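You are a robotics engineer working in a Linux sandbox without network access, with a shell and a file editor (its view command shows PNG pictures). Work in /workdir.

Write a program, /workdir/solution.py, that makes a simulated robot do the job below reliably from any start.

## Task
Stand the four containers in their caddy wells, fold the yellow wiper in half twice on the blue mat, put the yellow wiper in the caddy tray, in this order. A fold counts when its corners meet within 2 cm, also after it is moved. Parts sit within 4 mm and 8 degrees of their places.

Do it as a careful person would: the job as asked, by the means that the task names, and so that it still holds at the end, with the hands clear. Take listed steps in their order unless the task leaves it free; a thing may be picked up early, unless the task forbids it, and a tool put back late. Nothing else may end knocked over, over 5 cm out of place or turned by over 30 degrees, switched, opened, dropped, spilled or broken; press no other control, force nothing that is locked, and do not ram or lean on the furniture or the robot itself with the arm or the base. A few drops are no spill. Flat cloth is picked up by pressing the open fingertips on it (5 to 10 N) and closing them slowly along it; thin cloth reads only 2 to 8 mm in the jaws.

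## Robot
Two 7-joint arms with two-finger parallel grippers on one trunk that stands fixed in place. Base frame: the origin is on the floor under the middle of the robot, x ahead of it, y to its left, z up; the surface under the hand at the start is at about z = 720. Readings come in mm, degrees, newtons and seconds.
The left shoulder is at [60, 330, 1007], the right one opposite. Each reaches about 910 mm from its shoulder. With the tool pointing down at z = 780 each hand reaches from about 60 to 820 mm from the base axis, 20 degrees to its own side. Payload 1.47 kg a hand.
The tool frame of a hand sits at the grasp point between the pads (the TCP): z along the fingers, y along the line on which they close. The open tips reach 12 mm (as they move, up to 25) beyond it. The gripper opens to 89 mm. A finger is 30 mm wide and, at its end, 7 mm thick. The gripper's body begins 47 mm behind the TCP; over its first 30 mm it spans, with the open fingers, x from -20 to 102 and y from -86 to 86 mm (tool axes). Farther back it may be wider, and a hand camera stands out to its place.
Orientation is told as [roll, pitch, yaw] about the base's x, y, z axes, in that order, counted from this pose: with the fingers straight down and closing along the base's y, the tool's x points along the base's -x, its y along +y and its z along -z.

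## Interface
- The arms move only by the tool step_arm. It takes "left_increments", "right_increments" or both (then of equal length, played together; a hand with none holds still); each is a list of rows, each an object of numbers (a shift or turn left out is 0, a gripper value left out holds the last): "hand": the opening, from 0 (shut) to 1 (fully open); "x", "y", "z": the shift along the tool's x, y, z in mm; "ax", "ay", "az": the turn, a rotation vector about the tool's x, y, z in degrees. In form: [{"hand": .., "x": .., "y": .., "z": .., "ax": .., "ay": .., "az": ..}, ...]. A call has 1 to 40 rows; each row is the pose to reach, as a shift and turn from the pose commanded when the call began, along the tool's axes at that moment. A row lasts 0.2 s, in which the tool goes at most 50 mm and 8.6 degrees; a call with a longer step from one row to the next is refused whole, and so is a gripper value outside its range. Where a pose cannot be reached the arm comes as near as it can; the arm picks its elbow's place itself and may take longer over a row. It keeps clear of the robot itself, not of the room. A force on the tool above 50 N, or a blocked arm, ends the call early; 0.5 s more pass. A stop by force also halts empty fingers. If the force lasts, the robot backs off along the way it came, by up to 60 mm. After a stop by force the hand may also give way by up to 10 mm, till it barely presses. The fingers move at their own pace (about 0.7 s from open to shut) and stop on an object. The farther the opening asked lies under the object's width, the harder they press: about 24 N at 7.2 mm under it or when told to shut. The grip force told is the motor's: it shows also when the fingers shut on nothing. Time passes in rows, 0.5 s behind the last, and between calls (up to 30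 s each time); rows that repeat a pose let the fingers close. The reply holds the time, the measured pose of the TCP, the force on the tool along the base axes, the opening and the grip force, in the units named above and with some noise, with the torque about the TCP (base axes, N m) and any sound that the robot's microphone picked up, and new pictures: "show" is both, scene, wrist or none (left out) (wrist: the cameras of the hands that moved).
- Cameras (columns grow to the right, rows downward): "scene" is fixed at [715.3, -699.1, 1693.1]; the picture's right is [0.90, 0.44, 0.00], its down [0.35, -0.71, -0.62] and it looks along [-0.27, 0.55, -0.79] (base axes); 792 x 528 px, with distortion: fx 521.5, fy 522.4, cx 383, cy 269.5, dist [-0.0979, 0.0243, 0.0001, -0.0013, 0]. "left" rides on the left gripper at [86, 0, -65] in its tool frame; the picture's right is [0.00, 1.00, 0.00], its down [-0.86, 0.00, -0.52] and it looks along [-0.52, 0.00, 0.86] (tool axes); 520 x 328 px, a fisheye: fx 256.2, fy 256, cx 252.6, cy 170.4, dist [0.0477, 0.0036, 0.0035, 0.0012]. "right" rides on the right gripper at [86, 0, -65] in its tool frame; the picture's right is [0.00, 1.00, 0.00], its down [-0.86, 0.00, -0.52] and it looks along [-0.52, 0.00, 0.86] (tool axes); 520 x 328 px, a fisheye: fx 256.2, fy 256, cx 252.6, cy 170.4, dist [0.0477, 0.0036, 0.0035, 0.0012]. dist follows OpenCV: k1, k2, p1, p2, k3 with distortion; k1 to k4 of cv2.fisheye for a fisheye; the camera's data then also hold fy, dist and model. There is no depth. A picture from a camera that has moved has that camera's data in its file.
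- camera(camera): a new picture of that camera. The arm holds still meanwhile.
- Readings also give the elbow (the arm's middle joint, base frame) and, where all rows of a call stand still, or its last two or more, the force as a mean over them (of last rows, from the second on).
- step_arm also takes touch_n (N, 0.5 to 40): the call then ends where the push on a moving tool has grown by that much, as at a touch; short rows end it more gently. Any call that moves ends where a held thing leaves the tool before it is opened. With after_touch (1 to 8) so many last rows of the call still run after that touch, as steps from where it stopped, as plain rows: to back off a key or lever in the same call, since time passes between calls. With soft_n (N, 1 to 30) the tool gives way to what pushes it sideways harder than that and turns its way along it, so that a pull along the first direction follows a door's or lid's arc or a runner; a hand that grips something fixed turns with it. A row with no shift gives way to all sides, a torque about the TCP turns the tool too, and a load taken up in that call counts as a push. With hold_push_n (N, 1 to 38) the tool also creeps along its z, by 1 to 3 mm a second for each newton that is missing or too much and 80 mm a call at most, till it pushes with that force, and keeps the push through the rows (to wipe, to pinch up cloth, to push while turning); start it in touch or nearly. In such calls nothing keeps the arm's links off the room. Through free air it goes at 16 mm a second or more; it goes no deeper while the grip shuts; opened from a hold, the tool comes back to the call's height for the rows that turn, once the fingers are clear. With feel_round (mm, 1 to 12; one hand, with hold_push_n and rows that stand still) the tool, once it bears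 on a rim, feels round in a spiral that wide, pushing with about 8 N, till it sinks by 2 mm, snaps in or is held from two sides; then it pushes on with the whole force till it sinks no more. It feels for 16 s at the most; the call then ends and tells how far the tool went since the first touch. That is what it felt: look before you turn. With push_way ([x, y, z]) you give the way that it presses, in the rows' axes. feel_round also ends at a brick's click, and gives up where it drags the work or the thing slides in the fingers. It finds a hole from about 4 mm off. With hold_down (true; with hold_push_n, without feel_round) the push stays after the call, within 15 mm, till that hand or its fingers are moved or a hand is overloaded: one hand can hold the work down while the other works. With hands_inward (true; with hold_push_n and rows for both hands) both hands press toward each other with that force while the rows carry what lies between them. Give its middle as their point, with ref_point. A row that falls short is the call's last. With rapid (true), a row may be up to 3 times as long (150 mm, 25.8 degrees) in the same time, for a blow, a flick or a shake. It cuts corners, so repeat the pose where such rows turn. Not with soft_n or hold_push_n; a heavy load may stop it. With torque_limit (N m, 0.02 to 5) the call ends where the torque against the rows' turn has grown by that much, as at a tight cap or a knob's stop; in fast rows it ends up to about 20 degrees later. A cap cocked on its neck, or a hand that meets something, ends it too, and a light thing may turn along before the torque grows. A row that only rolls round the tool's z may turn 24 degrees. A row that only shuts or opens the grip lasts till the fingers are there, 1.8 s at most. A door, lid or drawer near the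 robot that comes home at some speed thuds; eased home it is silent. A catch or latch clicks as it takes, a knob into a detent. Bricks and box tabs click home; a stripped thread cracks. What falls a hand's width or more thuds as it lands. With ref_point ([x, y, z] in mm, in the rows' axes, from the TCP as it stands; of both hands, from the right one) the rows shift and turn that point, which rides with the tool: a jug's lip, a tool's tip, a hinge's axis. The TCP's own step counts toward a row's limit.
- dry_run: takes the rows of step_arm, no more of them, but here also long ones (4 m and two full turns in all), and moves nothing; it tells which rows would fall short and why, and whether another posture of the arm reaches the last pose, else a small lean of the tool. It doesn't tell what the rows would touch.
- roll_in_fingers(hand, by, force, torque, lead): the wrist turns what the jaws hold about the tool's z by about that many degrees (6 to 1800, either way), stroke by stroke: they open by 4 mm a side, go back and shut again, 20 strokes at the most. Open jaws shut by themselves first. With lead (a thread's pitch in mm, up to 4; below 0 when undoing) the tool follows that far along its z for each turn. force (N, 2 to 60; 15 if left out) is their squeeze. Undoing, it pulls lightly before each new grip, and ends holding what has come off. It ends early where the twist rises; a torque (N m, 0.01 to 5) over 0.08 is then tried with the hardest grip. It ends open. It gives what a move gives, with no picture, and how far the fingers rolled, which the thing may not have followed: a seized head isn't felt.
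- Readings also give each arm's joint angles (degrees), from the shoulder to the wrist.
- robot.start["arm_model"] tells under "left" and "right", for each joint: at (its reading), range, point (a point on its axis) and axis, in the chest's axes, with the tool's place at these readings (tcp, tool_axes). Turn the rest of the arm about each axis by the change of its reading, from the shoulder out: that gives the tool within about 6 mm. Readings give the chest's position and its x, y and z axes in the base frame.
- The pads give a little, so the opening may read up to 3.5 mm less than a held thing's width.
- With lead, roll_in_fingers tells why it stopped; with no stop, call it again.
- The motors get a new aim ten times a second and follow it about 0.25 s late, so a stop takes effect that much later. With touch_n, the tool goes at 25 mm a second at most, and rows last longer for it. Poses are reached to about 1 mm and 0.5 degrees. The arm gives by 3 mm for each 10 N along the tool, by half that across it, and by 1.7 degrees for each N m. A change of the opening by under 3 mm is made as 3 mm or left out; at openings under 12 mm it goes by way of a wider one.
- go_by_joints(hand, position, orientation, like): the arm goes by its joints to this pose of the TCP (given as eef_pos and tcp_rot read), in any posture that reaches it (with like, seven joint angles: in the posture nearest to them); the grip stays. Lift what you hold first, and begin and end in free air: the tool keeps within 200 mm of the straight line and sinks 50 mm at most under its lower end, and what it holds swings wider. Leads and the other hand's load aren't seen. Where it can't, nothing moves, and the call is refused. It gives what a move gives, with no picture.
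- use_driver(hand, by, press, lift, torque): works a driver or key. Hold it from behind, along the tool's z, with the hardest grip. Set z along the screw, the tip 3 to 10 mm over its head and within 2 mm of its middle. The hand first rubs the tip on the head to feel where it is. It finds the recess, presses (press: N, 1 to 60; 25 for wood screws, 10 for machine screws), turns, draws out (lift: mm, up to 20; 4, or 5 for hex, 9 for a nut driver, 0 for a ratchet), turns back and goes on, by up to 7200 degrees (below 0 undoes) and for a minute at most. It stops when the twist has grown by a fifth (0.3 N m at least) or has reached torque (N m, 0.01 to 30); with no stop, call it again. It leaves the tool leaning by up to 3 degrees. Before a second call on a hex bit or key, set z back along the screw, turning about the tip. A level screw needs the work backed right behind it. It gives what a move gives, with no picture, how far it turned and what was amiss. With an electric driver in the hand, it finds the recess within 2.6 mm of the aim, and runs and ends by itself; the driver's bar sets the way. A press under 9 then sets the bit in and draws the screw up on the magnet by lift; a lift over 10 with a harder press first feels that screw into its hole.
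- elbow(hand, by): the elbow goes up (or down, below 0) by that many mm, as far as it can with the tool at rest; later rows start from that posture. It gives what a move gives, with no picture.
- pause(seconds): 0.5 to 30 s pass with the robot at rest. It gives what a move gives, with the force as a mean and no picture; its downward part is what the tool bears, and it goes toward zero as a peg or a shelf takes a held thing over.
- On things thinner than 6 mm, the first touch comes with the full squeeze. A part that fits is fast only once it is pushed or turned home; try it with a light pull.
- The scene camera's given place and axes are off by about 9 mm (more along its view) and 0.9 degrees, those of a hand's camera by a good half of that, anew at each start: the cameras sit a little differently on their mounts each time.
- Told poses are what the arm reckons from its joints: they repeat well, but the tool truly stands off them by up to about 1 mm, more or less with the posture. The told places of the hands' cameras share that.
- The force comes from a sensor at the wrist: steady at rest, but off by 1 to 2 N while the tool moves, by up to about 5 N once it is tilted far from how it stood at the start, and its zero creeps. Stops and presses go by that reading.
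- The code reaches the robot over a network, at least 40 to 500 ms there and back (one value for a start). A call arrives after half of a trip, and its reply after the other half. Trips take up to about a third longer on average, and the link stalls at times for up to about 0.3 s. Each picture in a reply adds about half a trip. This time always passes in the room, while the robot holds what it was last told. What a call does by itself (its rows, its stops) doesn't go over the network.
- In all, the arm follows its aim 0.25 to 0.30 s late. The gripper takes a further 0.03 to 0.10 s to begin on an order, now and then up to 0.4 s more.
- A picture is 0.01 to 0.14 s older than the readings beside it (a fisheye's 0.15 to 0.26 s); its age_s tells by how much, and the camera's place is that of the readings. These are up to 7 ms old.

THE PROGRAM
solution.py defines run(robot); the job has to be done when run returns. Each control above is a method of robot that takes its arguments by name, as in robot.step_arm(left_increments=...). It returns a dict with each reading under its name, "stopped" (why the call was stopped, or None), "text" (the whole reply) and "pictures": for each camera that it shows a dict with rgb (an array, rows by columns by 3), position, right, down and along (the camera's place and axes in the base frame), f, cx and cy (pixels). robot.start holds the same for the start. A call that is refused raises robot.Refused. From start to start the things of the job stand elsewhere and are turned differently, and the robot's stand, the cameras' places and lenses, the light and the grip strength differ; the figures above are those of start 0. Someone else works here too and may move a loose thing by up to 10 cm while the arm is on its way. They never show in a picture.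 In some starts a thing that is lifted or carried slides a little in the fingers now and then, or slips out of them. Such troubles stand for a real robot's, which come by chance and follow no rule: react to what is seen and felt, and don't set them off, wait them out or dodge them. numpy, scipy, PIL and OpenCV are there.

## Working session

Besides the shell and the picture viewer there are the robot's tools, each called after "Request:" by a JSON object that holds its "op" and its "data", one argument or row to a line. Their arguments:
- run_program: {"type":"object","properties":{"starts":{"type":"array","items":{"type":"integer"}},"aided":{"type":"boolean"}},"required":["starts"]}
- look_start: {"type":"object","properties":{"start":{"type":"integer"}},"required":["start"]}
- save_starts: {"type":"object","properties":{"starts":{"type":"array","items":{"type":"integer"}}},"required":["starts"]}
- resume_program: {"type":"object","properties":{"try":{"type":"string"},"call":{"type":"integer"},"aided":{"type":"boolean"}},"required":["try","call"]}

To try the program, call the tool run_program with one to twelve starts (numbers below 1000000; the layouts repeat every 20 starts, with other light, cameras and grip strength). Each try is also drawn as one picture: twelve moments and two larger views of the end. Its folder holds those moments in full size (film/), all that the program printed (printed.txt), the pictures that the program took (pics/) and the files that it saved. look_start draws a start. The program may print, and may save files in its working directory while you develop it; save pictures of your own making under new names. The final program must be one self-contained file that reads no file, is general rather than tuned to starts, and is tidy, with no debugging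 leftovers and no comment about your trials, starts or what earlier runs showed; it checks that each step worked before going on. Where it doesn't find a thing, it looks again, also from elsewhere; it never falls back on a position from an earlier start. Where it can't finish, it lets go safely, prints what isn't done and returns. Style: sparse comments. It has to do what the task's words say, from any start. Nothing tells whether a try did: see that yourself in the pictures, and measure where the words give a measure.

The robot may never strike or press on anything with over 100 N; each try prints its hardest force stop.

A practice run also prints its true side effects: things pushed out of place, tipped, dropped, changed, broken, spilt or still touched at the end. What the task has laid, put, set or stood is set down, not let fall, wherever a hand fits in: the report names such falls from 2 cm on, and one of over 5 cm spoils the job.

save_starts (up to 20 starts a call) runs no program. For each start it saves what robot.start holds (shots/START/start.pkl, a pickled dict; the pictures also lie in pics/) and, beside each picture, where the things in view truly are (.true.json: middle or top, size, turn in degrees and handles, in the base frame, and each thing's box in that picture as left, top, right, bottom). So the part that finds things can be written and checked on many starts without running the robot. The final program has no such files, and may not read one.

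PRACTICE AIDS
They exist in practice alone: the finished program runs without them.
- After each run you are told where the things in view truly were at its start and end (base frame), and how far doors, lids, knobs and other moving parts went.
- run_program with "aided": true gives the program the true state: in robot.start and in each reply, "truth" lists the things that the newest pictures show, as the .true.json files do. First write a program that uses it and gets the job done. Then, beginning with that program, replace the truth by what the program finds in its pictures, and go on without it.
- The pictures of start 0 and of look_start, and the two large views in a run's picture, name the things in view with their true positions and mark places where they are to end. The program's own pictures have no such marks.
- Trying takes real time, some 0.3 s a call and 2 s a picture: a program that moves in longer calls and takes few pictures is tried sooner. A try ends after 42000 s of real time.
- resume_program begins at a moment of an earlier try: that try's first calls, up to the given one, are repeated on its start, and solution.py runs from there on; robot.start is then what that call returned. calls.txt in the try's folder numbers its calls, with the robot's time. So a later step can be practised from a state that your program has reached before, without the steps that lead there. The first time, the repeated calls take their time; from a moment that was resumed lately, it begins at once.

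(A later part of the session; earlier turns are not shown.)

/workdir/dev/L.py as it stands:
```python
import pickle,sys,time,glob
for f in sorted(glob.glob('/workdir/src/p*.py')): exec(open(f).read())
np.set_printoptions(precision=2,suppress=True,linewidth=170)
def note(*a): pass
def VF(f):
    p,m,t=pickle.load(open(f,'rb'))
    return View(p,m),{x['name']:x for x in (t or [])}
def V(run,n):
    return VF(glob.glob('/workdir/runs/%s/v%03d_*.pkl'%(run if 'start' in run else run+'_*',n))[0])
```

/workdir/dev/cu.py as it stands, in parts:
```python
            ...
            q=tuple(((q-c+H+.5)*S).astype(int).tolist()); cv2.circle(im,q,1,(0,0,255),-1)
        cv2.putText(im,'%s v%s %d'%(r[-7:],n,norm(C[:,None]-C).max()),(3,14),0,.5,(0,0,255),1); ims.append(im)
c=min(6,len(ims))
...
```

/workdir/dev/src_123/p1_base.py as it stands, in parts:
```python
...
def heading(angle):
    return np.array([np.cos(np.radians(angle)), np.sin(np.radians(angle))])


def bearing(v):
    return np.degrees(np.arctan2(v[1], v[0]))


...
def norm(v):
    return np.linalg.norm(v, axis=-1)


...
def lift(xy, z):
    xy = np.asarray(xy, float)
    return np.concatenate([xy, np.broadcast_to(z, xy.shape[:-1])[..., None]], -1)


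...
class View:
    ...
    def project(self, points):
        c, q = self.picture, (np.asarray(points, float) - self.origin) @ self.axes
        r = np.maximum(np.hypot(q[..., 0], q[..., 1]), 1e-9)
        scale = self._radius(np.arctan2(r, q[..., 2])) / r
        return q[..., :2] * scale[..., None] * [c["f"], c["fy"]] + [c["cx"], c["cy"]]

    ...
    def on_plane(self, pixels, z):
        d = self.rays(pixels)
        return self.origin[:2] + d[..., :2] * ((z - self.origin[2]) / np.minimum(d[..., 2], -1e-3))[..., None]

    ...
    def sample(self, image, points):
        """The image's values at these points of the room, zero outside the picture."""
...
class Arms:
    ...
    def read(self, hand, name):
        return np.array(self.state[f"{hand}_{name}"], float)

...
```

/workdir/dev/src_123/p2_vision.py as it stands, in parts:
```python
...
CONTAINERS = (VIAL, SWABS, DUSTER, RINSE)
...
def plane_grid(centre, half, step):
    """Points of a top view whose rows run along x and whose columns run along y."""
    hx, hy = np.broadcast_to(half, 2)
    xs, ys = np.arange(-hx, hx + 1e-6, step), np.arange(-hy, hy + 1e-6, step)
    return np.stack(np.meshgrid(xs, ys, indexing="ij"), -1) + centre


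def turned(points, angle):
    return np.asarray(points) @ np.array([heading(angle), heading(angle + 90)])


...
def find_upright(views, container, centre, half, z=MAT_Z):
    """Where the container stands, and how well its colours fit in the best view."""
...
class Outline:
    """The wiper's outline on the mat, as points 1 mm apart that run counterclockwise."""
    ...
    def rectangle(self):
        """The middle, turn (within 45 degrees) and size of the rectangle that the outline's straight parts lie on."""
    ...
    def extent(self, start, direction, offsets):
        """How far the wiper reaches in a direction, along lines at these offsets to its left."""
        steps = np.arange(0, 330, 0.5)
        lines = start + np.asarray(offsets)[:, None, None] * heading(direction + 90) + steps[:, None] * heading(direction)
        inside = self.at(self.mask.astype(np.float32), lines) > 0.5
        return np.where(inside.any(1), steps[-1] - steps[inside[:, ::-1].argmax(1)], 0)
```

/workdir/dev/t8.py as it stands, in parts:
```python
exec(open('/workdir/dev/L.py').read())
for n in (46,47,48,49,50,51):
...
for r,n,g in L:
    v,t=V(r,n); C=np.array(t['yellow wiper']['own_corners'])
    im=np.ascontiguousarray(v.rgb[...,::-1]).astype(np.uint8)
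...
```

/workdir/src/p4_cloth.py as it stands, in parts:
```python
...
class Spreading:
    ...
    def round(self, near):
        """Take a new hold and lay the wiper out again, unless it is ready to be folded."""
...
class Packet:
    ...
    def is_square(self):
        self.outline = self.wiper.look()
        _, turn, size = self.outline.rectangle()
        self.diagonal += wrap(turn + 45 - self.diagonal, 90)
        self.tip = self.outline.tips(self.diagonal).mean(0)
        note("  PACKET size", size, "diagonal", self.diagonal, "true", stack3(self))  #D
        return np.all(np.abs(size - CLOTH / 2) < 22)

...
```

View /workdir/dev/m.png

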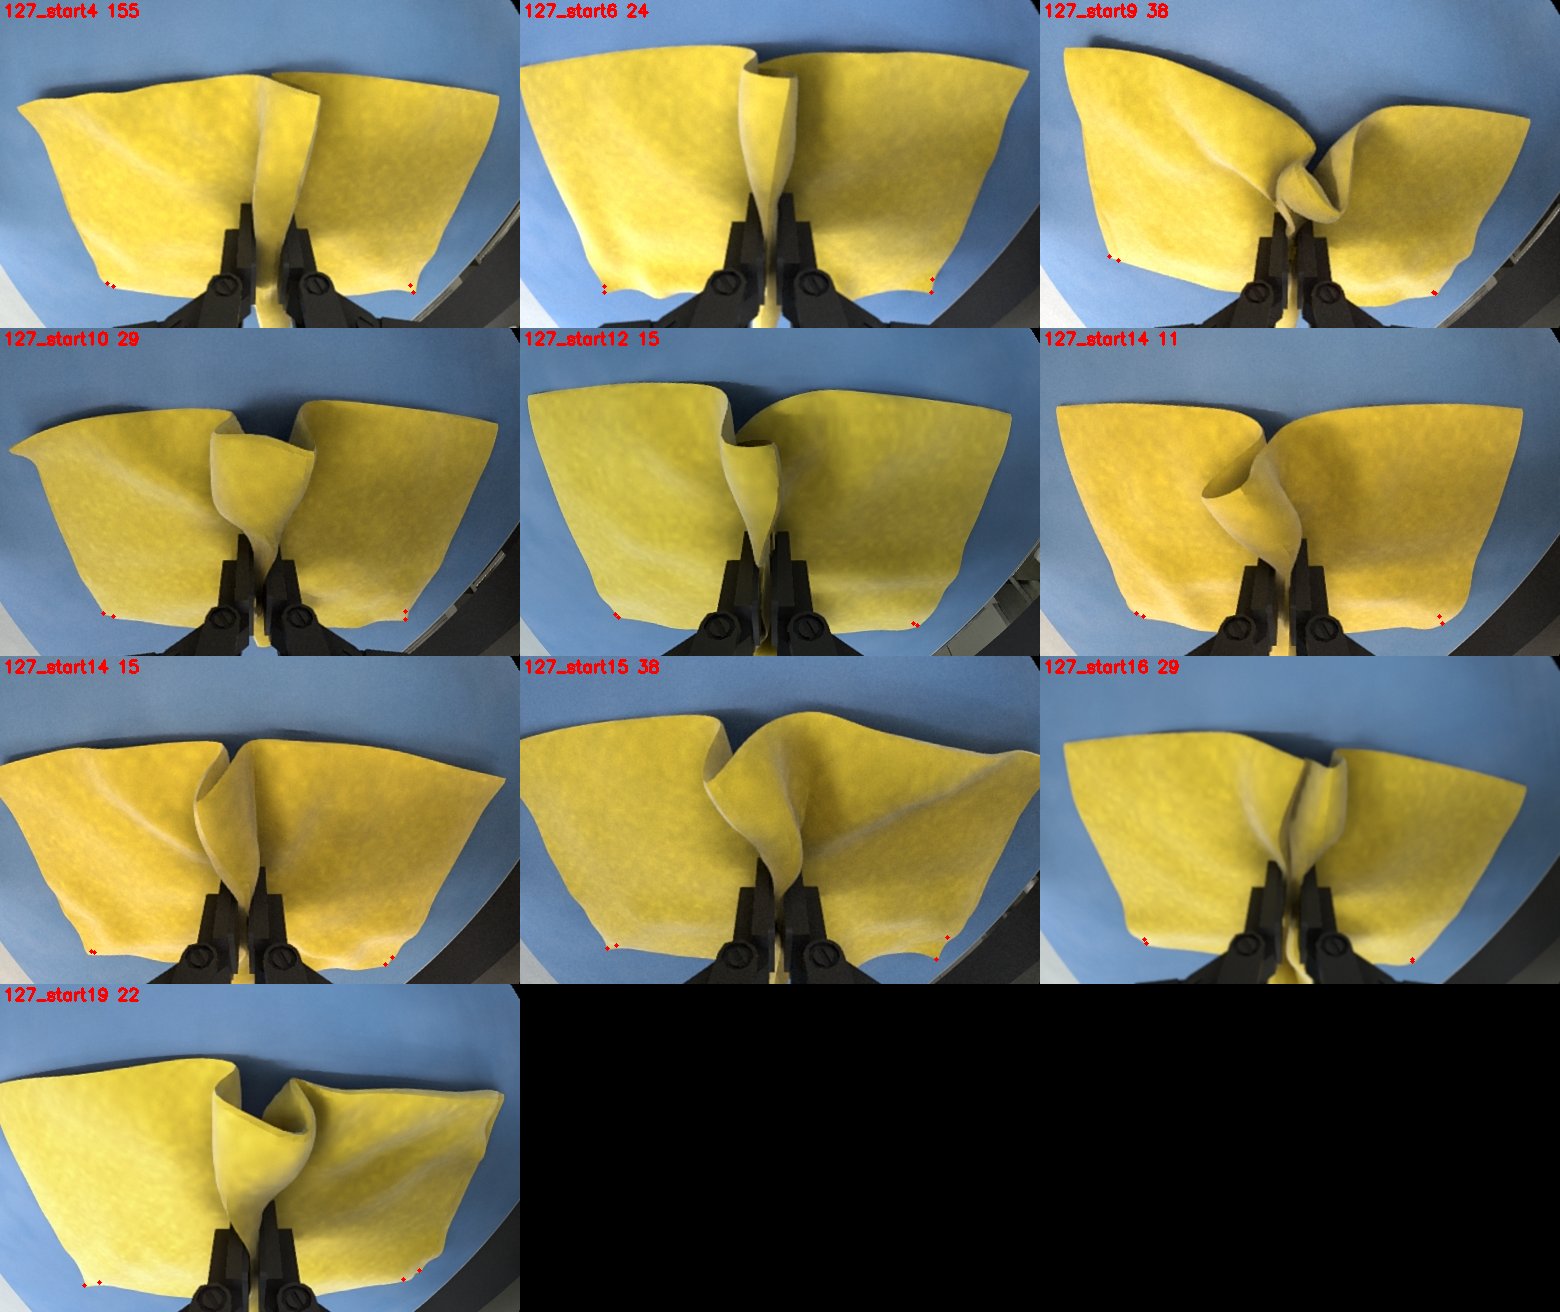

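```bash
cd /workdir; cat > dev/tp.py <<'E'
exec(open('/workdir/dev/L.py').read())
ims=[]; H=float(sys.argv[1])
for a in sys.argv[2:]:
  r,ns=a.split(':')
  for n in ns.split(','):
    v,t=V(r,int(n)); C=np.array(t['yellow wiper']['own_corners']) if 'yellow wiper' in t else np.zeros((0,3))
    c=Outline(v,v.origin[:2],200).middle; s=2*H/389
    im=np.ascontiguousarray(v.sample(v.rgb,lift(plane_grid(c,H,s),724))[::-1,::-1,::-1])
    g=im[...,1]; m=im[...,0]<0.75*g; k=np.median(g[m]); im[m]=np.clip((g[m]-k)/k*330+150,0,255)[:,None]*[.55,1,1]
    im=im.astype(np.uint8)
    for i,p in enumerate(C):
        q=(H-(v.on_plane(v.project(p),724)-c)[::-1])/s; cv2.circle(im,tuple(q.round().astype(int).tolist()),2,(0,0,255),-1)
    cv2.putText(im,'%s v%s %d'%(r,n,norm(C[:,None]-C).max(initial=0)),(3,16),0,.55,(0,0,255),2); ims.append(im[:390,:390])
while len(ims)%4: ims.append(ims[0]*0)
cv2.imwrite('/workdir/dev/m.png',np.vstack([np.hstack(ims[i:i+4]) for i in range(0,len(ims),4)]))
E
python3 dev/tp.py 115 127_start4:53 127_start6:54 127_start9:50 127_start10:61 127_start12:58 127_start14:58,75 127_start15:52 127_start16:51 127_start19:82 123_start19:61 123_start1:55
```

```text
(no output)
```

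View /workdir/dev/m.png

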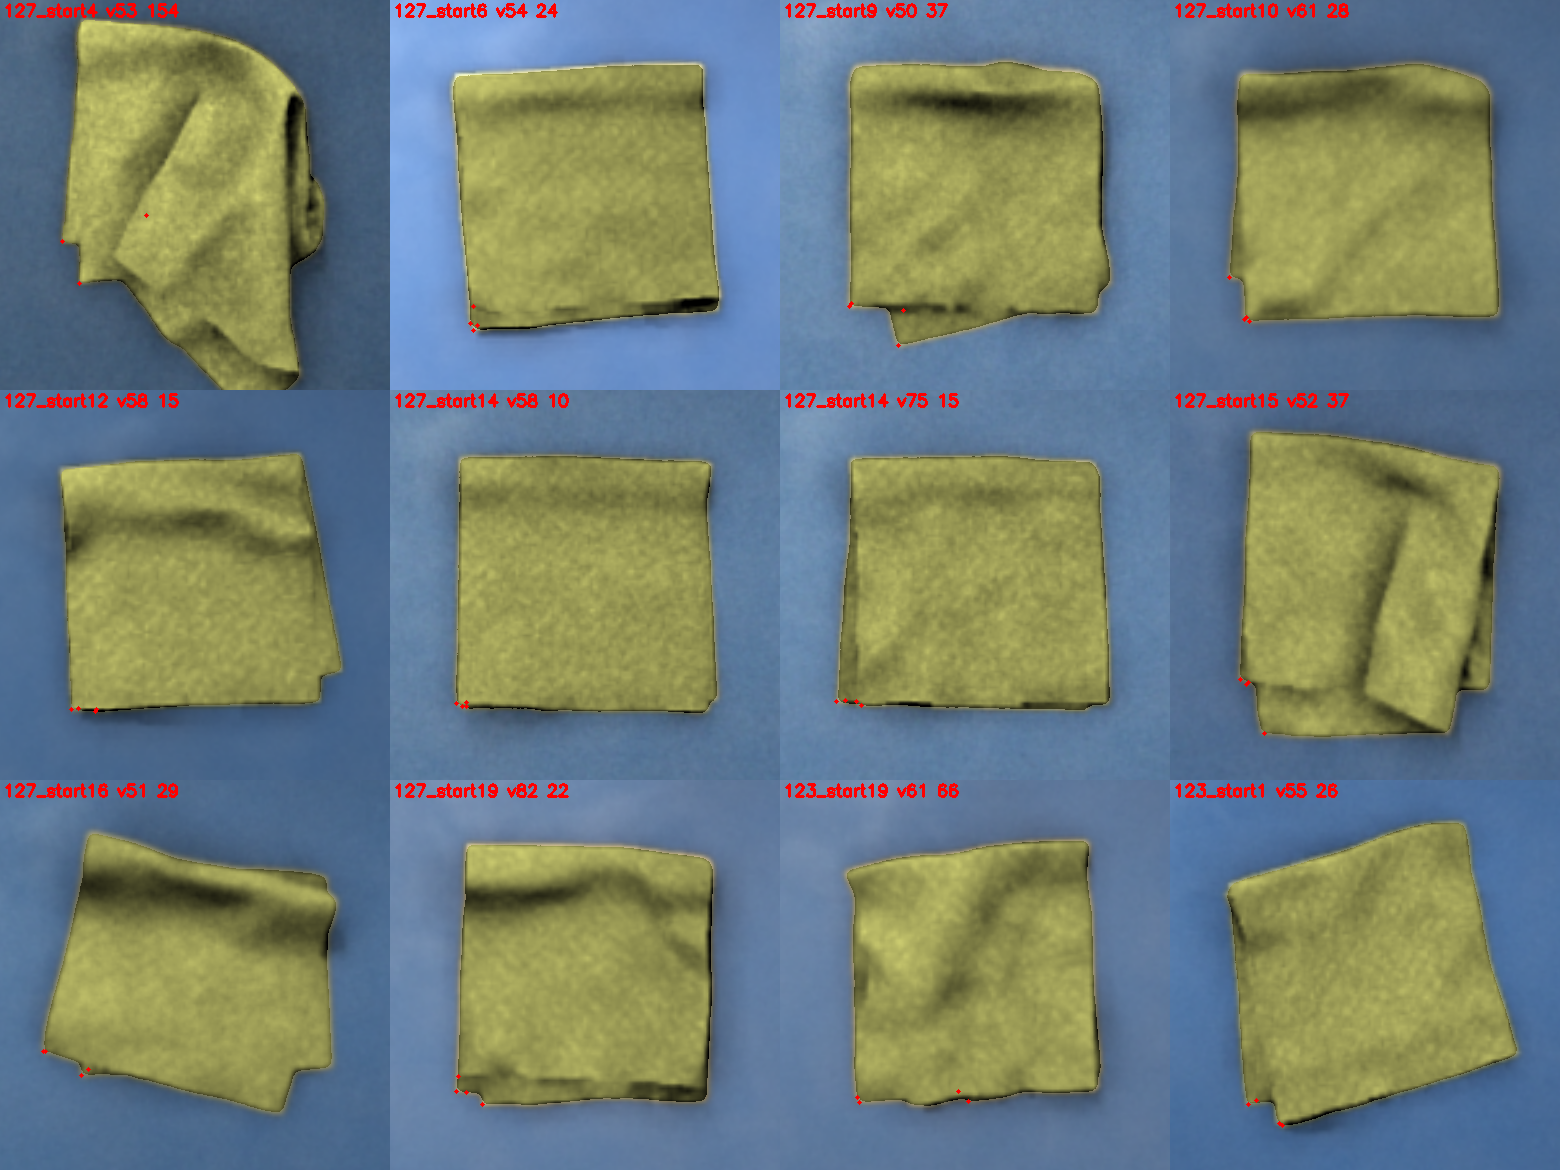

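```bash
cd /workdir; for r in 117 118 119 120 121 122 124 125 126 128 129; do echo "== $r"; grep -h "case\|LOCAL\|press\|PACKET" runs/${r}_*/log.txt | sed 's/, /,/g' | cut -c1-150 | head -22; done; cat dev/m8.py
```

```text
== 117
case {'ridge': 1,'o': 44,'part': 44,'push': 5}
  press {'right': (6.4,746.5)}
  press 4.50 [ 0.3 -0.5  0.9]
== 118
case {'ridge': 0,'o': 52,'part': 30,'push': 5}
  press {'right': (6.1,746.4)}
== 119
case {'ridge': 0,'o': 44,'part': 0,'push': 5}
  press {'right': (6.4,746.5)}
== 120
case {'ridge': 0,'o': 44,'part': 0,'push': 14}
  press {'right': (6.1,746.4)}
== 121
case {'ridge': 2,'o': 44,'part': 0,'push': 7}
  press {'left': (4.5,747.4),'right': (5.1,746.7)}
  PACKET size [148.5 145.5] diagonal 139.05 true ([[2,0,-1,0],[1,4,-1,-4],[8,8,14,1]],13)
== 122
case {'ridge': 0,'o': 44,'part': 0,'push': 2}
  press {'right': (6.4,746.6)}
== 124
case {'o': 52}
  LOCAL strip [[149,0,1],[-148,1,1],[-148,1,3],[147,-1,8]]
  press {'right': (8.3,746.4)}
  LOCAL pinched [[137,70,1],[-127,72,1],[-123,75,6],[134,71,8]]
  LOCAL hang [[4,60,24],[3,58,25],[-28,56,40],[15,61,29]]
  LOCAL laid [[-132,65,7],[-133,61,7],[-114,80,9],[-131,64,1]]
  PACKET size [149.  153.5] diagonal 137.39 true ([[2,0,-1,0],[5,9,-18,5],[7,7,9,1]],27)
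== 125
case {'o': 76}
  LOCAL strip [[149,0,1],[-148,1,1],[-148,1,3],[147,-1,8]]
  press {'right': (4.5,746.2)}
  LOCAL pinched [[123,70,2],[-115,72,1],[-116,73,4],[120,71,9]]
  LOCAL hang [[15,62,40],[12,60,43],[2,69,42],[26,56,44]]
  LOCAL laid [[-120,64,5],[-119,65,6],[-116,70,15],[-116,64,1]]
  PACKET size [150.5 149.5] diagonal 136.55 true ([[1,1,1,-2],[3,2,-5,0],[5,6,14,1]],14)
== 126
case {'o': 42}
  LOCAL strip [[149,0,1],[-148,1,1],[-148,1,3],[147,-1,8]]
  press {'right': (4.8,745.8)}
  LOCAL pinched [[141,62,2],[-130,70,1],[-130,71,3],[139,62,8]]
  LOCAL hang [[25,16,1],[11,14,1],[-15,30,13],[21,32,16]]
  LOCAL laid [[-163,18,6],[-163,15,6],[-148,38,6],[-145,37,1]]
  PACKET size [160.5 148. ] diagonal 150.12 true ([[3,1,-1,-3],[12,15,-14,-13],[6,6,6,1]],29)
== 128
case {'two': 1,'os': (76,64,76,64),'probe': 1}
  LOCAL strip [[151,72,1],[-147,73,1],[-147,73,3],[149,71,8]]
  press {'left': (6.1,747.7),'right': (10.2,746.7)}
  LOCAL pinched 76 [[121,75,2],[-114,77,1],[-114,77,3],[118,74,8]]
  LOCAL undone [[145,64,1],[-148,76,1],[-149,76,4],[143,63,8]]
  press {'left': (6.4,747.4),'right': (9.3,746.3)}
  LOCAL pinched 64 [[120,64,2],[-117,77,1],[-118,78,3],[117,63,8]]
  LOCAL undone [[147,61,1],[-148,76,1],[-148,77,4],[144,61,8]]
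  press {'left': (6.7,747.7),'right': (6.7,746.6)}
  LOCAL pinched 76 [[118,60,1],[-115,77,1],[-116,77,3],[116,59,8]]
  LOCAL undone [[147,59,1],[-149,77,1],[-149,77,3],[146,58,8]]
  press {'left': (6.7,747.8),'right': (8.0,746.7)}
  LOCAL pinched 64 [[119,59,2],[-118,77,1],[-118,78,3],[118,58,8]]
  LOCAL laid [[-116,61,2],[-116,82,1],[-116,80,3],[-115,60,1]]
  PACKET size [151.  158.5] diagonal 131.51 true ([[-7,8,7,-8],[7,-7,-7,7],[2,1,4,1]],22)
  press {'left': (0.0,752.3)}
  press {'left': (1.6,750.0)}
  press {'left': (2.6,749.4)}
  press {'left': (3.2,749.5)}
  press {'left': (3.2,749.2)}
== 129
case {'two': 0,'os': (64,76,64,84)}
  LOCAL strip [[150,72,1],[-147,73,1],[-147,73,3],[148,71,8]]
  press {'left': (5.1,746.8)}
  LOCAL pinched 64 [[122,69,1],[-117,70,1],[-118,70,4],[119,69,9]]
  LOCAL undone [[149,71,2],[-149,71,1],[-149,72,4],[147,70,8]]
  press {'left': (4.8,746.8)}
  LOCAL pinched 76 [[120,68,2],[-117,68,1],[-117,68,4],[118,67,9]]
  LOCAL undone [[149,70,1],[-148,70,1],[-148,71,3],[147,69,8]]
  press {'left': (11.5,747.2)}
  LOCAL pinched 64 [[127,67,1],[-121,67,1],[-122,67,5],[125,67,8]]
  LOCAL undone [[148,69,1],[-147,66,1],[-147,68,4],[146,68,8]]
CASES = [dict(ridge=1, o=44, part=44, push=5), dict(ridge=0, o=52, part=30, push=5), dict(ridge=0, o=44, part=0, push=5),
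         dict(ridge=0, o=44, part=0, push=14), dict(ridge=2, o=44, part=0, push=7), dict(ridge=0, o=44, part=0, push=2)]
FIRST = 117
def spans(tag, turn):
    peek(tag)
    C = corners_true(); L = turned(C[:, :2] - C[:, :2].mean(0), -turn)
    note("   ", tag, "local", L.round().astype(int).tolist())
def run(robot):
    k = pick_case(CASES, FIRST)
    b = load_bench(robot, "/workdir/runs/116_start%d/bench.pkl" % my_start())
    wiper = Wiper(b); arms = b.arms; f = Folding(wiper)
    peek("start"); wiper.spot = corners_true()[:, :2].mean(0)
    middle, turn, size = wiper.look().rectangle()
    spans("flat", turn)
    take = Pair(*(middle - 1.5 * heading(turn + 90)), turn + 90, size[1] - 37, 8, 180, 0)
    left, right = pair_poses(take).values()
    arms.go({"left": within_reach("left", over_mat(left[:2] + 135 * heading(take.line), 156, left.yaw)),
             "right": within_reach("right", right._replace(z=TRAVEL_Z))}, speed=240)
    if k["ridge"] == 1:
        f.raise_ridge(right, heading(take.line))
    else:
        arms.go({"right": right._replace(z=800)}, opening=k.get("ro", 52) if k["ridge"] == 0 else k["o"]); arms.go({"right": right}, speed=90)
        if k["ridge"] == 0: wiper.press(["right"], 7)
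    spans("right", turn)
    arms.go({"left": left._replace(z=800)}, opening=k["o"]); arms.go({"left": left}, speed=60)
    if k["part"] == 0:
        wiper.press(["left"] if k["ridge"] < 2 else HANDS, k["push"])
    else:
        if k["part"] < k["o"]:
            arms.send({"left": [{"hand": w / JAW_SPAN} for w in np.r_[[k["o"]] * 5, np.linspace(k["o"], k["part"], 4)[1:]]]}, hold_push_n=k["push"])
            spans("part", turn)
        note("z", arms.pose("left").z, arms.width("left"))
        arms.go({"left": left._replace(z=k.get("z", 749))}, speed=20)
        arms.send({"left": [{"hand": float(w) / JAW_SPAN} for w in np.r_[np.arange(k["part"] - 7, 13, -7), 0]]}); arms.grip(["left"], 0)
        note("  press", arms.width("left"), arms.read("left", "force"))
    spans("left", turn); b.look("left")
    take = wiper.pair()._replace(height=55, splay=5)
    arms.go(pair_poses(take), speed=60)
    hang = take._replace(height=158, left=180, right=0)
    wiper.sweep([take, hang], 80)
    high, low, _ = wiper.over_the_edge(hang._replace(y=wiper.lane + 50), 55)
    wiper.sweep([hang, high, low, shifted(low, 70), shifted(low, 130, height=14, lean=-30)], 80)
    f.uncurl()
    Packet(wiper).is_square()
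    note("wall", time.time() - _D["t0"], time.ctime())
```

```bash
cd /workdir; sed -n '/^class Folding/,/^class Packet/p' dev/src_123/p4_cloth.py; python3 dev/sum.py 123 | grep -v "^ |" | cut -c1-330; python3 dev/sum.py 116 | grep "P \[" | cut -c1-200
```

```text
class Folding:
    """Folds the wiper in half by lifting it at both ends of the fold line and laying the halves down together."""

    def __init__(self, wiper):
        self.wiper, self.arms = wiper, wiper.arms

    def first(self, take):
        """Leaves a strip that points away from the robot, with the fold on its right."""
        wiper = self.wiper
        wiper.pinch(pair_poses(take))
        hang = take._replace(height=158, gap=CLOTH - 30)
        wiper.sweep([wiper.pair(), hang], 80)
        peek("fold hang")  #D
        radius, pivot = 228, max(wiper.lane - 20, wiper.near_edge - 320)
        high, low, _ = wiper.over_the_edge(hang._replace(y=pivot + radius), 55)
        arc = [Pair(*((low.x, pivot) + radius * heading(line)), line, *low[3:]) for line in np.linspace(90, 12, 14)]
        end = shifted(arc[-1], 50, height=12, lean=-25)
        wiper.sweep([hang, high, low], 120)
        wiper.sweep([*arc, end], 90)
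        wiper.release(HANDS)
        wiper.spot = np.array(shifted(end, -62)[:2])

    def raise_ridge(self, pose, across):
        """Pinch the folded side, and lift it so that both layers rise in one ridge across the strip."""
        arms = self.arms
        for opening in (52, 60, 76, None):
            if opening is None:
                raise Trouble("the fingers did not get both layers")
            arms.go({"right": pose._replace(z=800)}, opening=opening)
            arms.go({"right": pose}, speed=90)
            self.wiper.press(["right"], 7)
            if arms.width("right") > ONE_LAYER:
                break
            arms.grip(["right"], 22)
        self.wiper.draw("right", [tilted(over_mat(pose[:2], height, pose.yaw), 10 * across) for height in (40, 14)], 50)

    def pinch_ridge(self, pose):
        """Close the left hand on the ridge's open end; without pressing if it can, since that shifts the layers."""
        arms = self.arms
        for opening, push in ((40, 0), (44, 5), (56, 7)):
            arms.go({"left": pose._replace(z=800)}, opening=opening)
            arms.go({"left": pose._replace(z=pose.z - 3)}, speed=60)
            self.wiper.press(["left"], push)
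            if arms.width("left") > ONE_LAYER + 0.3:
                return
            arms.grip(["left"], 22)
        raise Trouble("the fingers did not get both layers")

    def second(self):
        """Leaves a packet with the new fold on its far side."""
        wiper, arms = self.wiper, self.arms
        middle, turn, size = wiper.look().rectangle()
        take = Pair(*middle, turn + 90, 114, 8, 180, 0, splay=1)
        if np.any(np.abs(size - [CLOTH + 1, CLOTH / 2]) > 10) or not wiper.can_take(take):
            raise Trouble("the first fold is uneven")
        spans("strip", turn)  #D
        left, right = pair_poses(take).values()
        arms.go({"left": within_reach("left", over_mat(left[:2] + 135 * heading(take.line), 156, left.yaw)),
                 "right": within_reach("right", right._replace(z=TRAVEL_Z))}, speed=240)
        arms.raise_elbows()
        if variant() == "A":
            for z in (800, left.z):
                arms.go({"left": left._replace(z=z), "right": right._replace(z=z)}, opening=44, speed=120)
            wiper.press(HANDS, 7)
            if min(arms.width(h) for h in HANDS) < ONE_LAYER + 0.3:
                spans("thin", turn)
                arms.grip(HANDS, 44); arms.rise(HANDS, 800)
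                self.raise_ridge(right, heading(take.line))
                self.pinch_ridge(left)
        else:
            self.raise_ridge(right, heading(take.line))
            spans("ridge", turn)  #D
            self.pinch_ridge(left)
        wiper.bench.look("left"); spans("pinched v%d" % _D["n"], wiper.pair().line - 90, fingertips(arms.pose("left"))[:2], False)  #D
        take = wiper.pair()._replace(height=55, splay=5)
        arms.go(pair_poses(take), speed=60)
        hang = take._replace(height=158, left=180, right=0)
        wiper.sweep([take, hang], 80)
        high, low, _ = wiper.over_the_edge(hang._replace(y=wiper.lane + 50), 55)
        wiper.sweep([hang, high, low, shifted(low, 70), shifted(low, 130, height=14, lean=-30)], 80)
        self.uncurl()

    def uncurl(self):
        """Bend the overhanging corners down with the left hand while the right one draws them onto the mat."""
        wiper, arms = self.wiper, self.arms
        y = fingertips(arms.pose("left"))[1] + 10

        def at_edge(ahead, height, lean):
            return tilted(over_mat((wiper.near_edge + ahead + height * np.radians(lean), y), height, 270), (-lean, -3))

        peek("overhang")  #D
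        lean = next((a for a in range(25) if arm_span("left", at_edge(-20, -20, a)) > 180), 25)
        arms.grip(["left"], 22)
        arms.rise(["left"], 800, speed=100)
        arms.raise_elbows(["left"])
        for ahead, height, speed in ((8, 55, 120), (8, 12, 90), (-20, 12, 50), (-20, -20, 40)):
            arms.move({"left": at_edge(ahead, height, lean)}, speed=speed, opening=0)
        left, right = (arms.pose(h)._replace(y=arms.pose(h).y - 85) for h in HANDS)
        arms.move({"left": left, "right": within_reach("right", right._replace(x=right.x + 90))}, speed=50)
        wiper.draw("right", [right._replace(x=right.x + 130)], 60)
        wiper.spot = fingertips(arms.pose("right"))[:2] + (-55, 55)
        wiper.release(HANDS)


class Packet:
== 0: !(the duster can slipped ) seated 4 t283 near275
 w2.3,2.3 strip [[-147,1,5],[-148,0,2],[150,-1,1],[145,-1,4]] B w6.9 ridge [[-146,2,4],[-145,2,2],[148,-3,1],[143,-1,4]] w4.3 pinched v69 [[-135,12,5],[-135,11,2],[134,11,1],[131,11,3]] <stopped in row 6 (right hand): the held thing left the tool; the commanded pose is now the measured on> !(the wiper slipped out 724.40) RESULT 
== 1: seated 4 t201 near224
 w2.6,2.6 strip [[-145,0,16],[145,-4,16],[148,1,1],[-148,3,1]] A w3.2,4.5 pinched v54 [[-129,17,15],[124,16,15],[129,20,1],[-131,19,1]]
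  P [145. 150.] d 151.03 true ([[-1,-3,1,3],[9,-9,-12,12],[17,1,2,1]],26)
  M v57 fan 26.24 curl 11.79 true ([[-1,-3,1,3],[9,-9,-12,12],[17,1,2,1]],26) REDO 735.00
 RESULT False 748.20
== 2: seated 4 t297 near323
 w2.3,2.3 strip [[149,1,4],[-143,2,4],[-151,-3,1],[145,0,1]] B w4.0 ridge [[140,-2,4],[-134,4,4],[-141,-2,1],[135,-1,1]] w11.2 pinched v67 [[131,-1,2],[-123,12,2],[-135,4,1],[130,-2,1]]
  P [157.5 153.5] d 141.34 true ([[3,5,-3,-5],[-21,-30,23,27],[4,1,5,4]],58)
  M v70 fan 56.65 curl -3.06 true ([[3,5,-3,-5],[-21,-30,23,27],[4,1,5,4]],58) REDO 908.80
 RESULT False 915.20
== 3: seated 4 t200 near274
== 5: <stopped in row 5 (right hand): the held thing left the tool; the commanded pose is now the measured on> !(a move ended early (stopped in row 5 (right hand): the held ) seated 4 t344 near274
 w2.4,2.4 strip [[-153,-4,1],[144,1,1],[151,3,3],[-143,0,4]] A w4.8,3.9 pinched v73 [[-136,11,1],[128,13,1],[134,14,3],[-126,13,4]]
  P [168.  152.5] d 141.81 true ([[-1,-5,4,3],[27,35,-33,-29],[5,1,1,2]],69)
  M v76 fan 69.37 curl -0.20 true ([[-1,-5,4,3],[27,35,-33,-29],[5,1,1,2]],69) REDO 815.10
 RESULT False 827.90
== 7: <stopped in row 5 (right hand): the held thing left the tool; the commanded pose is now the measured on> !(a move ended early (stopped in row 5 (right hand): the held ) seated 4 t249 near274
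== 8: seated 4 t288 near224
 w6.8,2.8 strip [[137,-1,5],[135,32,2],[-160,26,2],[-111,-58,4]] B w4.0 ridge [[128,-13,5],[133,18,2],[-154,28,1],[-106,-34,7]] w2.4 w2.4 w2.8 !(the fingers did not get both layers 666.70) RESULT False 678.30
== 9: <stopped in row 5 (right hand): the held thing left the tool; the commanded pose is now the measured on> !(a move ended early (stopped in row 5 (right hand): the held ) <stopped in row 1 (right hand): the held thing left the tool; the commanded pose is now the measured on> !(a move ended early (stopped in row 1 (right hand
== 12: seated 4 t254 near374
== 13: seated 4 t221 near424
 w2.2,5.2 strip [[149,0,4],[-147,0,1],[-148,-1,6],[146,1,5]] A w2.2,5.9 thin [[133,0,4],[-131,-1,1],[-131,-1,6],[129,1,5]] w6.3 !(a move ended early (out of reach) 550.40) | w1.9 | r q0.8 c1:6 w1.9 !(the wiper slipped out 612.20) | w1.5 | r q0.0 c2:73 w5.2 <stopped in row 3 (right hand): the held thing left the tool; the command
== 14: seated 4 t227 near224
 w2.6,2.6 strip [[146,0,3],[-151,1,1],[-146,-1,3],[150,0,4]] B w6.4 ridge [[140,3,3],[-144,-2,1],[-138,-2,3],[143,1,4]] w10.9 pinched v57 [[135,1,2],[-131,-1,1],[-123,2,2],[137,0,4]]
  P [168.5 153. ] d 144.67 true ([[-13,-7,8,12],[42,37,-38,-41],[1,6,3,1]],88)
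  M v60 fan 81.93 curl -0.89 true ([[-13,-7,8,12],[42,37,-38,-41],[1,6,3,1]],88) REDO 474.60
 w2.6,2.9 strip [[-153,1,2],[139,0,2],[155,-5,8],[-141,5,7]] A w5.1,1.9 thin [[-138,3,2],[126,-2,2],[139,-7,8],[-127,7,6]] w3.5 w4.8 pinched v66 [[-131,-8,2],[131,-16,2],[142,-25,8],[-120,-1,6]]
  P [149.5 153. ] d 150.27 true ([[2,1,-4,0],[1,3,14,-18],[4,1,1,3]],33)
  M v69 fan 23.67 curl -1.40 true ([[2,1,-4,0],[1,3,14,-18],[4,1,1,3]],33) REDO 687.50
 RESULT False 692.80
== 19: <stopped in row 2 (left hand): the held thing left the tool; the commanded pose is now the measured one> !(a move ended early (stopped in row 2 (left hand): the held t) <stopped in row 5 (right hand): the held thing left the tool; the commanded pose is now the measured on> !(a move ended early (stopped in row 5 (right han
 w2.5,2.5 strip [[147,1,11],[148,2,1],[-151,-2,5],[-144,0,4]] A w2.5,2.5 thin [[125,1,13],[130,0,1],[-136,-4,5],[-119,3,2]] w3.7 w3.7 pinched v51 [[119,-5,9],[131,-15,1],[-133,-5,5],[-117,3,2]]
  P [152.5 144.5] d 147.76 true ([[-4,1,3,0],[-11,11,7,-8],[1,2,9,7]],23)
  M v54 fan 18.55 curl 5.96 true ([[-4,1,3,0],[-11,11,7,-8],[1,2,9,7]],23) REDO 568.50
 w5.3,2.5 strip [[150,29,1],[-144,33,1],[-136,34,1],[130,-96,1]] B w3.7 ridge [[154,25,1],[-140,29,1],[-136,32,1],[123,-86,1]] w0.0 w2.8 w4.0 pinched v60 [[116,20,1],[-106,30,1],[-102,31,1],[119,-101,1]]
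  P [145.5 140.5] d 138.22 true ([[21,23,-22,-22],[-24,-21,18,27],[1,1,3,4]],66)
  M v63 fan 4.72 curl -1.66 true ([[21,23,-22,-22],[-24,-21,18,27],[1,1,3,4]],66) PASSED 0 2
  P [144.  140.5] d 138.33 true ([[21,22,-22,-21],[-24,-21,18,27],[1,1,3,4]],66) w6.5
  P [142. 124.] d 102.96 true ([[28,20,-24,-24],[-28,-12,16,23],[13,5,8,6]],73) REDO 877.20
 RESULT False 883.60
  P [152. 152.] d 138.99 true ([[5,-2,-6,3],[2,14,2,-17],[7,3,12,1]],32)
```

```bash
cd /workdir; cat > dev/t9.py <<'E'
exec(open('/workdir/dev/L.py').read())
import re
np.set_printoptions(precision=1)
for d in sorted(glob.glob('/workdir/runs/12[3-9]_*')+glob.glob('/workdir/runs/116_*')+glob.glob('/workdir/runs/121_*')):
    L=open(d+'/log.txt').read()
    for m in re.finditer(r'T v(\d+) is_square.*\n.*\n  PACKET.*diagonal (\S+)',L):
        v,t=V(d.split('/')[-1],int(m[1])); C=np.array(t['yellow wiper']['own_corners']); dg=float(m[2])
        o=Outline(v,v.origin[:2],200,C[:,2].min()+1); mid,turn,size=o.rectangle()
        tips=o.tips(dg); tip=tips.mean(0); inner=tip-30*heading(dg)
        sides=[np.median(o.extent(inner,a,[-6,0,6])+o.extent(inner,a+180,[6,0,-6])) for a in (dg-45,dg+45)]
        fans=[norm(np.subtract(*o.points[(o.points@heading(dg+k+np.array([-w,w]))).argmax(0)])) for k,w in ((0,30),(0,35),(90,30))]
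        loc=turned(C[:,:2],-(dg-45))
        print(d[-11:],m[1],size,'sides',np.array(sides),'fans',np.array(fans),'true lat/long/z',np.ptp(np.c_[loc,C[:,2]],axis=0),round(norm(C[:,None]-C).max()))
    for m in re.finditer(r'pinched v(\d+)',L):
        if '127' not in d: continue
        v,t=V(d.split('/')[-1],int(m[1]))
        side=bearing(v.axes[:,2]); c=v.origin[:2]+86*heading(side)
        o=Outline(v,c,200)
        print('   pinched',o.extent(c,side+180,[-85,-70,70,85]))
E
python3 dev/t9.py
cat > dev/t10.py <<'E'
exec(open('/workdir/dev/L.py').read())
import re
np.set_printoptions(precision=0)
for d in sorted(glob.glob('/workdir/runs/12[37]_*')+glob.glob('/workdir/runs/11[256]_*')):
    L=open(d+'/log.txt').read()
    for m in re.finditer(r"seated\?.*\n  lying\? ([a-z ]+) \[(.*?)\] \S+ (\S+) \('v(\d+)'",L):
        c=[c for c in CONTAINERS if c.name==m[1]][0]; n=int(m[4]); r=d.split('/')[-1]
        (a,_),(b,t)=V(r,n-1),V(r,n)
        f=find_upright([a],c,a.origin[:2],(250,400)); g=find_upright([b],c,np.array(m[2].split(),float),110)
        print(r,n,c.name,'lying',m[3],'up %.2f %.2f d %.0f'%(f[1],g[1],norm(f[0]-g[0])),'true z',t.get(c.name,{}).get('centre'))
E
python3 dev/t10.py
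```

```text
116_start14 60 [152.  152.5] sides [162.  154.5] fans [20.1 33.3 25.1] true lat/long/z [25.8 18.8 11. ] 32
121_start14 4 [149. 146.] sides [149. 148.] fans [3.8 4.7 5.7] true lat/long/z [ 5.6  5.4 13. ] 13
/123_start1 55 [145.  150.5] sides [158.5 146. ] fans [28.1 28.1  4.7] true lat/long/z [17.  18.6 16. ] 26
123_start14 58 [169.  152.5] sides [165. 152.] fans [81.4 82.1 81.6] true lat/long/z [77.1 42.3  5. ] 88
123_start14 67 [149.  153.5] sides [159.5 150. ] fans [25.4 35.9 19.7] true lat/long/z [25.5 20.4  3. ] 33
123_start19 52 [152.  144.5] sides [149.5 157. ] fans [19.1 20.1  9.6] true lat/long/z [13.2 19.1  8. ] 23
123_start19 61 [145.  140.5] sides [144.  140.5] fans [5.7 5.7 5.7] true lat/long/z [65.8  6.3  3. ] 66
123_start19 64 [145.  140.5] sides [144.  140.5] fans [5.6 6.6 5.7] true lat/long/z [65.8  6.3  3. ] 66
123_start19 65 [142. 123.] sides [117. 146.] fans [ 3.7 25.6 14.2] true lat/long/z [72.7 12.1  8. ] 73
/123_start2 68 [157.  153.5] sides [163.5 167.5] fans [57.9 59.5 24.3] true lat/long/z [47.6 33.5  4. ] 58
/123_start5 74 [168.5 152.5] sides [163.5 176.5] fans [68.1 70.5  5.7] true lat/long/z [54.4 41.7  4. ] 69
124_start14 5 [149.  153.5] sides [158. 151.] fans [28.4 29.3  3.8] true lat/long/z [18.2 19.8  8. ] 27
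125_start14 5 [150.5 149.5] sides [151.5 149. ] fans [ 9.7 10.5 14.6] true lat/long/z [ 5.9  6.2 13. ] 14
126_start14 5 [160.5 148. ] sides [149.  165.5] fans [29.6 30.7  4.7] true lat/long/z [19.  23.1  5. ] 29
127_start10 61 [145.  149.5] sides [155.5 144.5] fans [29.3 30.3  5.7] true lat/long/z [11.4 26.3  7. ] 29
   pinched [71.  71.  68.  67.5]
127_start12 58 [144. 151.] sides [158. 144.] fans [ 5.7  7.4 24.8] true lat/long/z [13.9  2.8  6. ] 15
127_start12 61 [144.  151.5] sides [157.5 143.5] fans [ 6.7  7.6 26.8] true lat/long/z [13.9  2.8  6. ] 15
127_start12 62 [144.  148.5] sides [148.5 145.5] fans [ 4.7  5.6 28. ] true lat/long/z [11.5  1.7  5. ] 12
   pinched [78.  78.  83.  83.5]
127_start14 58 [148. 148.] sides [152.5 147.5] fans [ 6.7  8.4 13.7] true lat/long/z [ 4.  3. 10.] 11
127_start14 61 [149. 149.] sides [152.5 148. ] fans [ 7.6 11.  11.8] true lat/long/z [ 4.  3. 10.] 11
127_start14 62 [145.  146.5] sides [149. 149.] fans [7.6 9.5 5.1] true lat/long/z [1.5 4.8 8. ] 9
127_start14 75 [146.5 152.5] sides [157.5 144.5] fans [ 5.7  6.6 17.1] true lat/long/z [15.  2.  4.] 15
127_start14 78 [146.  153.5] sides [157.5 144.5] fans [ 3.8  4.6 14.7] true lat/long/z [15.  2.  4.] 15
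127_start14 79 [141.  147.5] sides [148.5 143.5] fans [ 2.9  4.5 26.5] true lat/long/z [18.8  3.7  2. ] 19
   pinched [78.  76.5 75.  76. ]
   pinched [64.5 65.5 69.  69. ]
127_start15 52 [172. 146.] sides [146.5 177. ] fans [37.7 38.6 39.4] true lat/long/z [15.7 32.6 17. ] 38
   pinched [67.5 68.  77.  77.5]
127_start16 51 [133.5 152.5] sides [148.5 135. ] fans [29.6 30.2 41.5] true lat/long/z [28.8  8.8  1. ] 29
   pinched [59.  60.  71.5 71.5]
127_start19 82 [148.  146.5] sides [146.5 151.5] fans [20.7 20.7  5.7] true lat/long/z [16.2 16.6  5. ] 22
   pinched [64.  63.  71.  71.5]
/127_start4 53 [186. 140.] sides [ 93. 190.] fans [152.8 153.6  34.7] true lat/long/z [118.9 117.5   8. ] 155
   pinched [73.  72.5 65.5 65. ]
/127_start6 54 [147.5 146. ] sides [145.5 150. ] fans [6.7 9.2 4.8] true lat/long/z [ 5.9 15.8 20. ] 24
/127_start6 57 [148. 146.] sides [145. 150.] fans [5.6 8.2 6.6] true lat/long/z [ 5.9 15.8 20. ] 24
/127_start6 58 [144. 143.] sides [149.  148.5] fans [ 3.9  5.5 10.2] true lat/long/z [ 5.1 12.9 18. ] 22
   pinched [86.5 85.  82.  82. ]
/127_start9 50 [151.5 147.5] sides [151. 163.] fans [38.7 38.7 21.2] true lat/long/z [31.  25.1  4. ] 38
   pinched [61.5 61.5 83.  86. ]
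128_start14 6 [150.5 159. ] sides [166. 149.] fans [ 5.7  9.2 37.1] true lat/long/z [22.   1.3  3. ] 22
112_start13 27 swab canister lying 1.00 up 0.53 0.57 d 47 true z [579.0, -271.0, 740.0]
112_start13 31 swab canister lying 1.00 up 0.75 0.68 d 5 true z [579.0, -271.0, 740.0]
112_start13 36 swab canister lying 0.99 up 0.75 0.60 d 20 true z [579.0, -271.0, 740.0]
112_start13 39 swab canister lying 1.00 up 0.72 0.48 d 20 true z [579.0, -271.0, 740.0]
112_start13 42 swab canister lying 1.00 up 0.59 0.49 d 17 true z [579.0, -271.0, 740.0]
112_start13 45 swab canister lying 1.00 up 0.48 0.77 d 20 true z [579.0, -271.0, 740.0]
112_start13 48 swab canister lying 1.00 up 0.48 0.77 d 20 true z [579.0, -271.0, 740.0]
112_start13 51 swab canister lying 1.00 up 0.75 0.46 d 22 true z [579.0, -271.0, 740.0]
112_start13 66 rinse bottle lying 0.98 up 0.65 0.95 d 1 true z [481.0, 195.0, 790.0]
112_start3 26 swab canister lying 1.00 up 0.80 0.85 d 7 true z [571.0, -464.0, 792.0]
112_start3 31 swab canister lying 0.99 up 0.44 0.96 d 4 true z [571.0, -464.0, 792.0]
112_start3 36 swab canister lying 0.99 up 0.42 0.98 d 4 true z [572.0, -464.0, 792.0]
112_start7 34 rinse bottle lying 0.94 up 0.48 0.94 d 6 true z [606.0, 228.0, 790.0]
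112_start7 43 rinse bottle lying 0.87 up 0.77 0.99 d 1 true z [561.0, 122.0, 790.0]
112_start9 11 lens fluid vial lying 0.82 up 0.96 0.77 d 1 true z [315.0, 407.0, 764.0]
115_start0 12 lens fluid vial lying 0.65 up 0.85 0.79 d 1 true z [564.0, 185.0, 764.0]
115_start0 36 swab canister lying 1.00 up 0.52 0.96 d 6 true z [645.0, -286.0, 777.0]
115_start0 74 swab canister lying 1.00 up 0.73 0.95 d 4 true z [560.0, -385.0, 773.0]
115_start1 27 duster can lying 0.11 up 0.66 0.71 d 1 true z [453.0, 231.0, 782.0]
115_start13 18 lens fluid vial lying 0.75 up 0.70 0.79 d 3 true z [495.0, 177.0, 764.0]
115_start19 11 lens fluid vial lying 0.77 up 0.50 0.70 d 71 true z [261.0, 366.0, 732.0]
115_start19 22 duster can lying 0.31 up 0.74 0.75 d 0 true z [411.0, 258.0, 782.0]
115_start19 40 lens fluid vial lying 0.99 up 0.48 0.63 d 23 true z [261.0, 366.0, 732.0]
115_start19 42 lens fluid vial lying 0.99 up 0.45 0.60 d 13 true z [261.0, 366.0, 732.0]
115_start19 44 lens fluid vial lying 0.98 up 0.49 0.67 d 30 true z [261.0, 366.0, 732.0]
115_start19 46 lens fluid vial lying 0.99 up 0.50 0.65 d 31 true z [261.0, 366.0, 732.0]
115_start19 48 lens fluid vial lying 0.99 up 0.49 0.70 d 71 true z [261.0, 366.0, 732.0]
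115_start19 50 lens fluid vial lying 0.86 up 0.50 0.70 d 69 true z [261.0, 366.0, 732.0]
115_start19 52 lens fluid vial lying 0.99 up 0.47 0.60 d 12 true z [261.0, 366.0, 732.0]
115_start3 28 duster can lying 0.37 up 0.93 0.73 d 2 true z [372.0, 258.0, 782.0]
115_start7 32 duster can lying 0.11 up 0.92 0.73 d 1 true z [384.0, 157.0, 783.0]
115_start8 22 swab canister lying 0.99 up 0.38 0.41 d 505 true z [596.0, 219.0, 736.0]
115_start9 151 rinse bottle lying 0.82 up 0.99 0.98 d 2 true z [328.0, 244.0, 790.0]
116_start0 15 lens fluid vial lying 0.61 up 0.67 0.80 d 3 true z [633.0, 37.0, 764.0]
116_start0 20 lens fluid vial lying 0.62 up 0.94 0.80 d 1 true z [635.0, 38.0, 764.0]
116_start0 50 rinse bottle lying 0.74 up 0.96 0.93 d 1 true z [435.0, 243.0, 790.0]
116_start0 55 rinse bottle lying 0.73 up 0.74 0.92 d 1 true z [434.0, 242.0, 790.0]
116_start19 12 swab canister lying 0.74 up 0.65 0.66 d 1 true z [397.0, 10.0, 773.0]
116_start19 34 duster can lying 0.16 up 0.74 0.74 d 1 true z [413.0, 256.0, 782.0]
116_start3 28 duster can lying 1.00 up 0.38 0.40 d 241 true z [471.0, 98.0, 741.0]
116_start3 44 duster can lying 0.99 up 0.38 0.42 d 299 true z [467.0, 101.0, 741.0]
116_start5 24 swab canister lying 1.00 up 0.57 0.52 d 41 true z [601.0, -515.0, 736.0]
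116_start5 44 duster can lying 0.11 up 0.93 0.74 d 1 true z [339.0, 297.0, 782.0]
116_start5 58 swab canister lying 0.74 up 0.92 0.69 d 4 true z [569.0, 134.0, 773.0]
116_start5 63 swab canister lying 0.74 up 0.90 0.71 d 4 true z [569.0, 134.0, 773.0]
116_start5 68 swab canister lying 0.98 up 0.81 0.96 d 1 true z [569.0, 134.0, 773.0]
116_start5 73 swab canister lying 0.97 up 0.80 0.97 d 1 true z [569.0, 134.0, 773.0]
116_start5 78 swab canister lying 0.73 up 0.86 0.68 d 3 true z [569.0, 134.0, 773.0]
116_start5 83 swab canister lying 0.73 up 0.87 0.70 d 2 true z [569.0, 133.0, 773.0]
116_start5 88 swab canister lying 0.73 up 0.90 0.70 d 4 true z [570.0, 134.0, 773.0]
116_start8 36 lens fluid vial lying 0.97 up 0.57 0.62 d 8 true z [387.0, 246.0, 732.0]
116_start8 44 lens fluid vial lying 0.98 up 0.50 0.55 d 59 true z [445.0, 207.0, 732.0]
116_start8 49 lens fluid vial lying 0.98 up 0.53 0.52 d 59 true z [445.0, 207.0, 732.0]
116_start8 57 lens fluid vial lying 0.99 up 0.56 0.63 d 38 true z [489.0, 210.0, 731.0]
116_start8 72 lens fluid vial lying 0.98 up 0.56 0.64 d 39 true z [489.0, 210.0, 731.0]
116_start8 77 lens fluid vial lying 0.99 up 0.48 0.42 d 23 true z [489.0, 210.0, 731.0]
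116_start8 82 lens fluid vial lying 0.98 up 0.45 0.42 d 22 true z [489.0, 210.0, 731.0]
116_start8 87 lens fluid vial lying 0.99 up 0.46 0.63 d 29 true z [489.0, 210.0, 731.0]
123_start0 32 duster can lying 0.11 up 0.63 0.69 d 1 true z [475.0, 354.0, 782.0]
123_start19 18 rinse bottle lying 0.96 up 0.95 0.96 d 1 true z [561.0, 120.0, 790.0]
123_start19 23 rinse bottle lying 0.87 up 0.97 0.99 d 0 true z [560.0, 120.0, 790.0]
123_start5 32 lens fluid vial lying 0.98 up 0.50 0.66 d 7 true z [408.0, 241.0, 732.0]
123_start7 31 rinse bottle lying 0.75 up 0.83 0.95 d 0 true z [554.0, 133.0, 790.0]
123_start9 37 lens fluid vial lying 0.86 up 0.37 0.53 d 17 true z [328.0, 229.0, 732.0]
123_start9 46 lens fluid vial lying 0.75 up 0.94 0.82 d 3 true z [479.0, -228.0, 768.0]
127_start10 28 rinse bottle lying 1.00 up 0.38 0.38 d 201 true z [536.0, -128.0, 745.0]
127_start10 45 rinse bottle lying 0.90 up 0.99 0.92 d 1 true z [568.0, -123.0, 790.0]
127_start13 47 swab canister lying 0.99 up 0.96 0.66 d 2 true z [480.0, -135.0, 773.0]
127_start13 50 swab canister lying 1.00 up 0.73 0.70 d 9 true z [480.0, -135.0, 773.0]
127_start13 53 swab canister lying 1.00 up 0.70 0.68 d 8 true z [480.0, -135.0, 773.0]
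127_start13 56 swab canister lying 0.97 up 0.88 0.74 d 1 true z [480.0, -135.0, 773.0]
127_start13 61 swab canister lying 0.97 up 0.86 0.80 d 1 true z [480.0, -135.0, 773.0]
127_start13 66 swab canister lying 0.99 up 0.96 0.70 d 2 true z [480.0, -135.0, 773.0]
127_start13 69 swab canister lying 1.00 up 0.96 0.67 d 2 true z [480.0, -135.0, 773.0]
127_start13 72 swab canister lying 1.00 up 0.71 0.72 d 10 true z [480.0, -135.0, 773.0]
127_start19 19 rinse bottle lying 0.99 up 0.94 0.97 d 3 true z [612.0, 225.0, 790.0]
127_start19 38 duster can lying 0.16 up 0.97 0.76 d 2 true z [419.0, 53.0, 782.0]
127_start19 53 lens fluid vial lying 0.91 up 0.95 0.77 d 1 true z [279.0, 313.0, 764.0]
127_start19 57 lens fluid vial lying 0.71 up 0.93 0.80 d 1 true z [279.0, 313.0, 764.0]
127_start19 63 lens fluid vial lying 0.98 up 0.49 0.61 d 62 true z [465.0, 121.0, 732.0]
```

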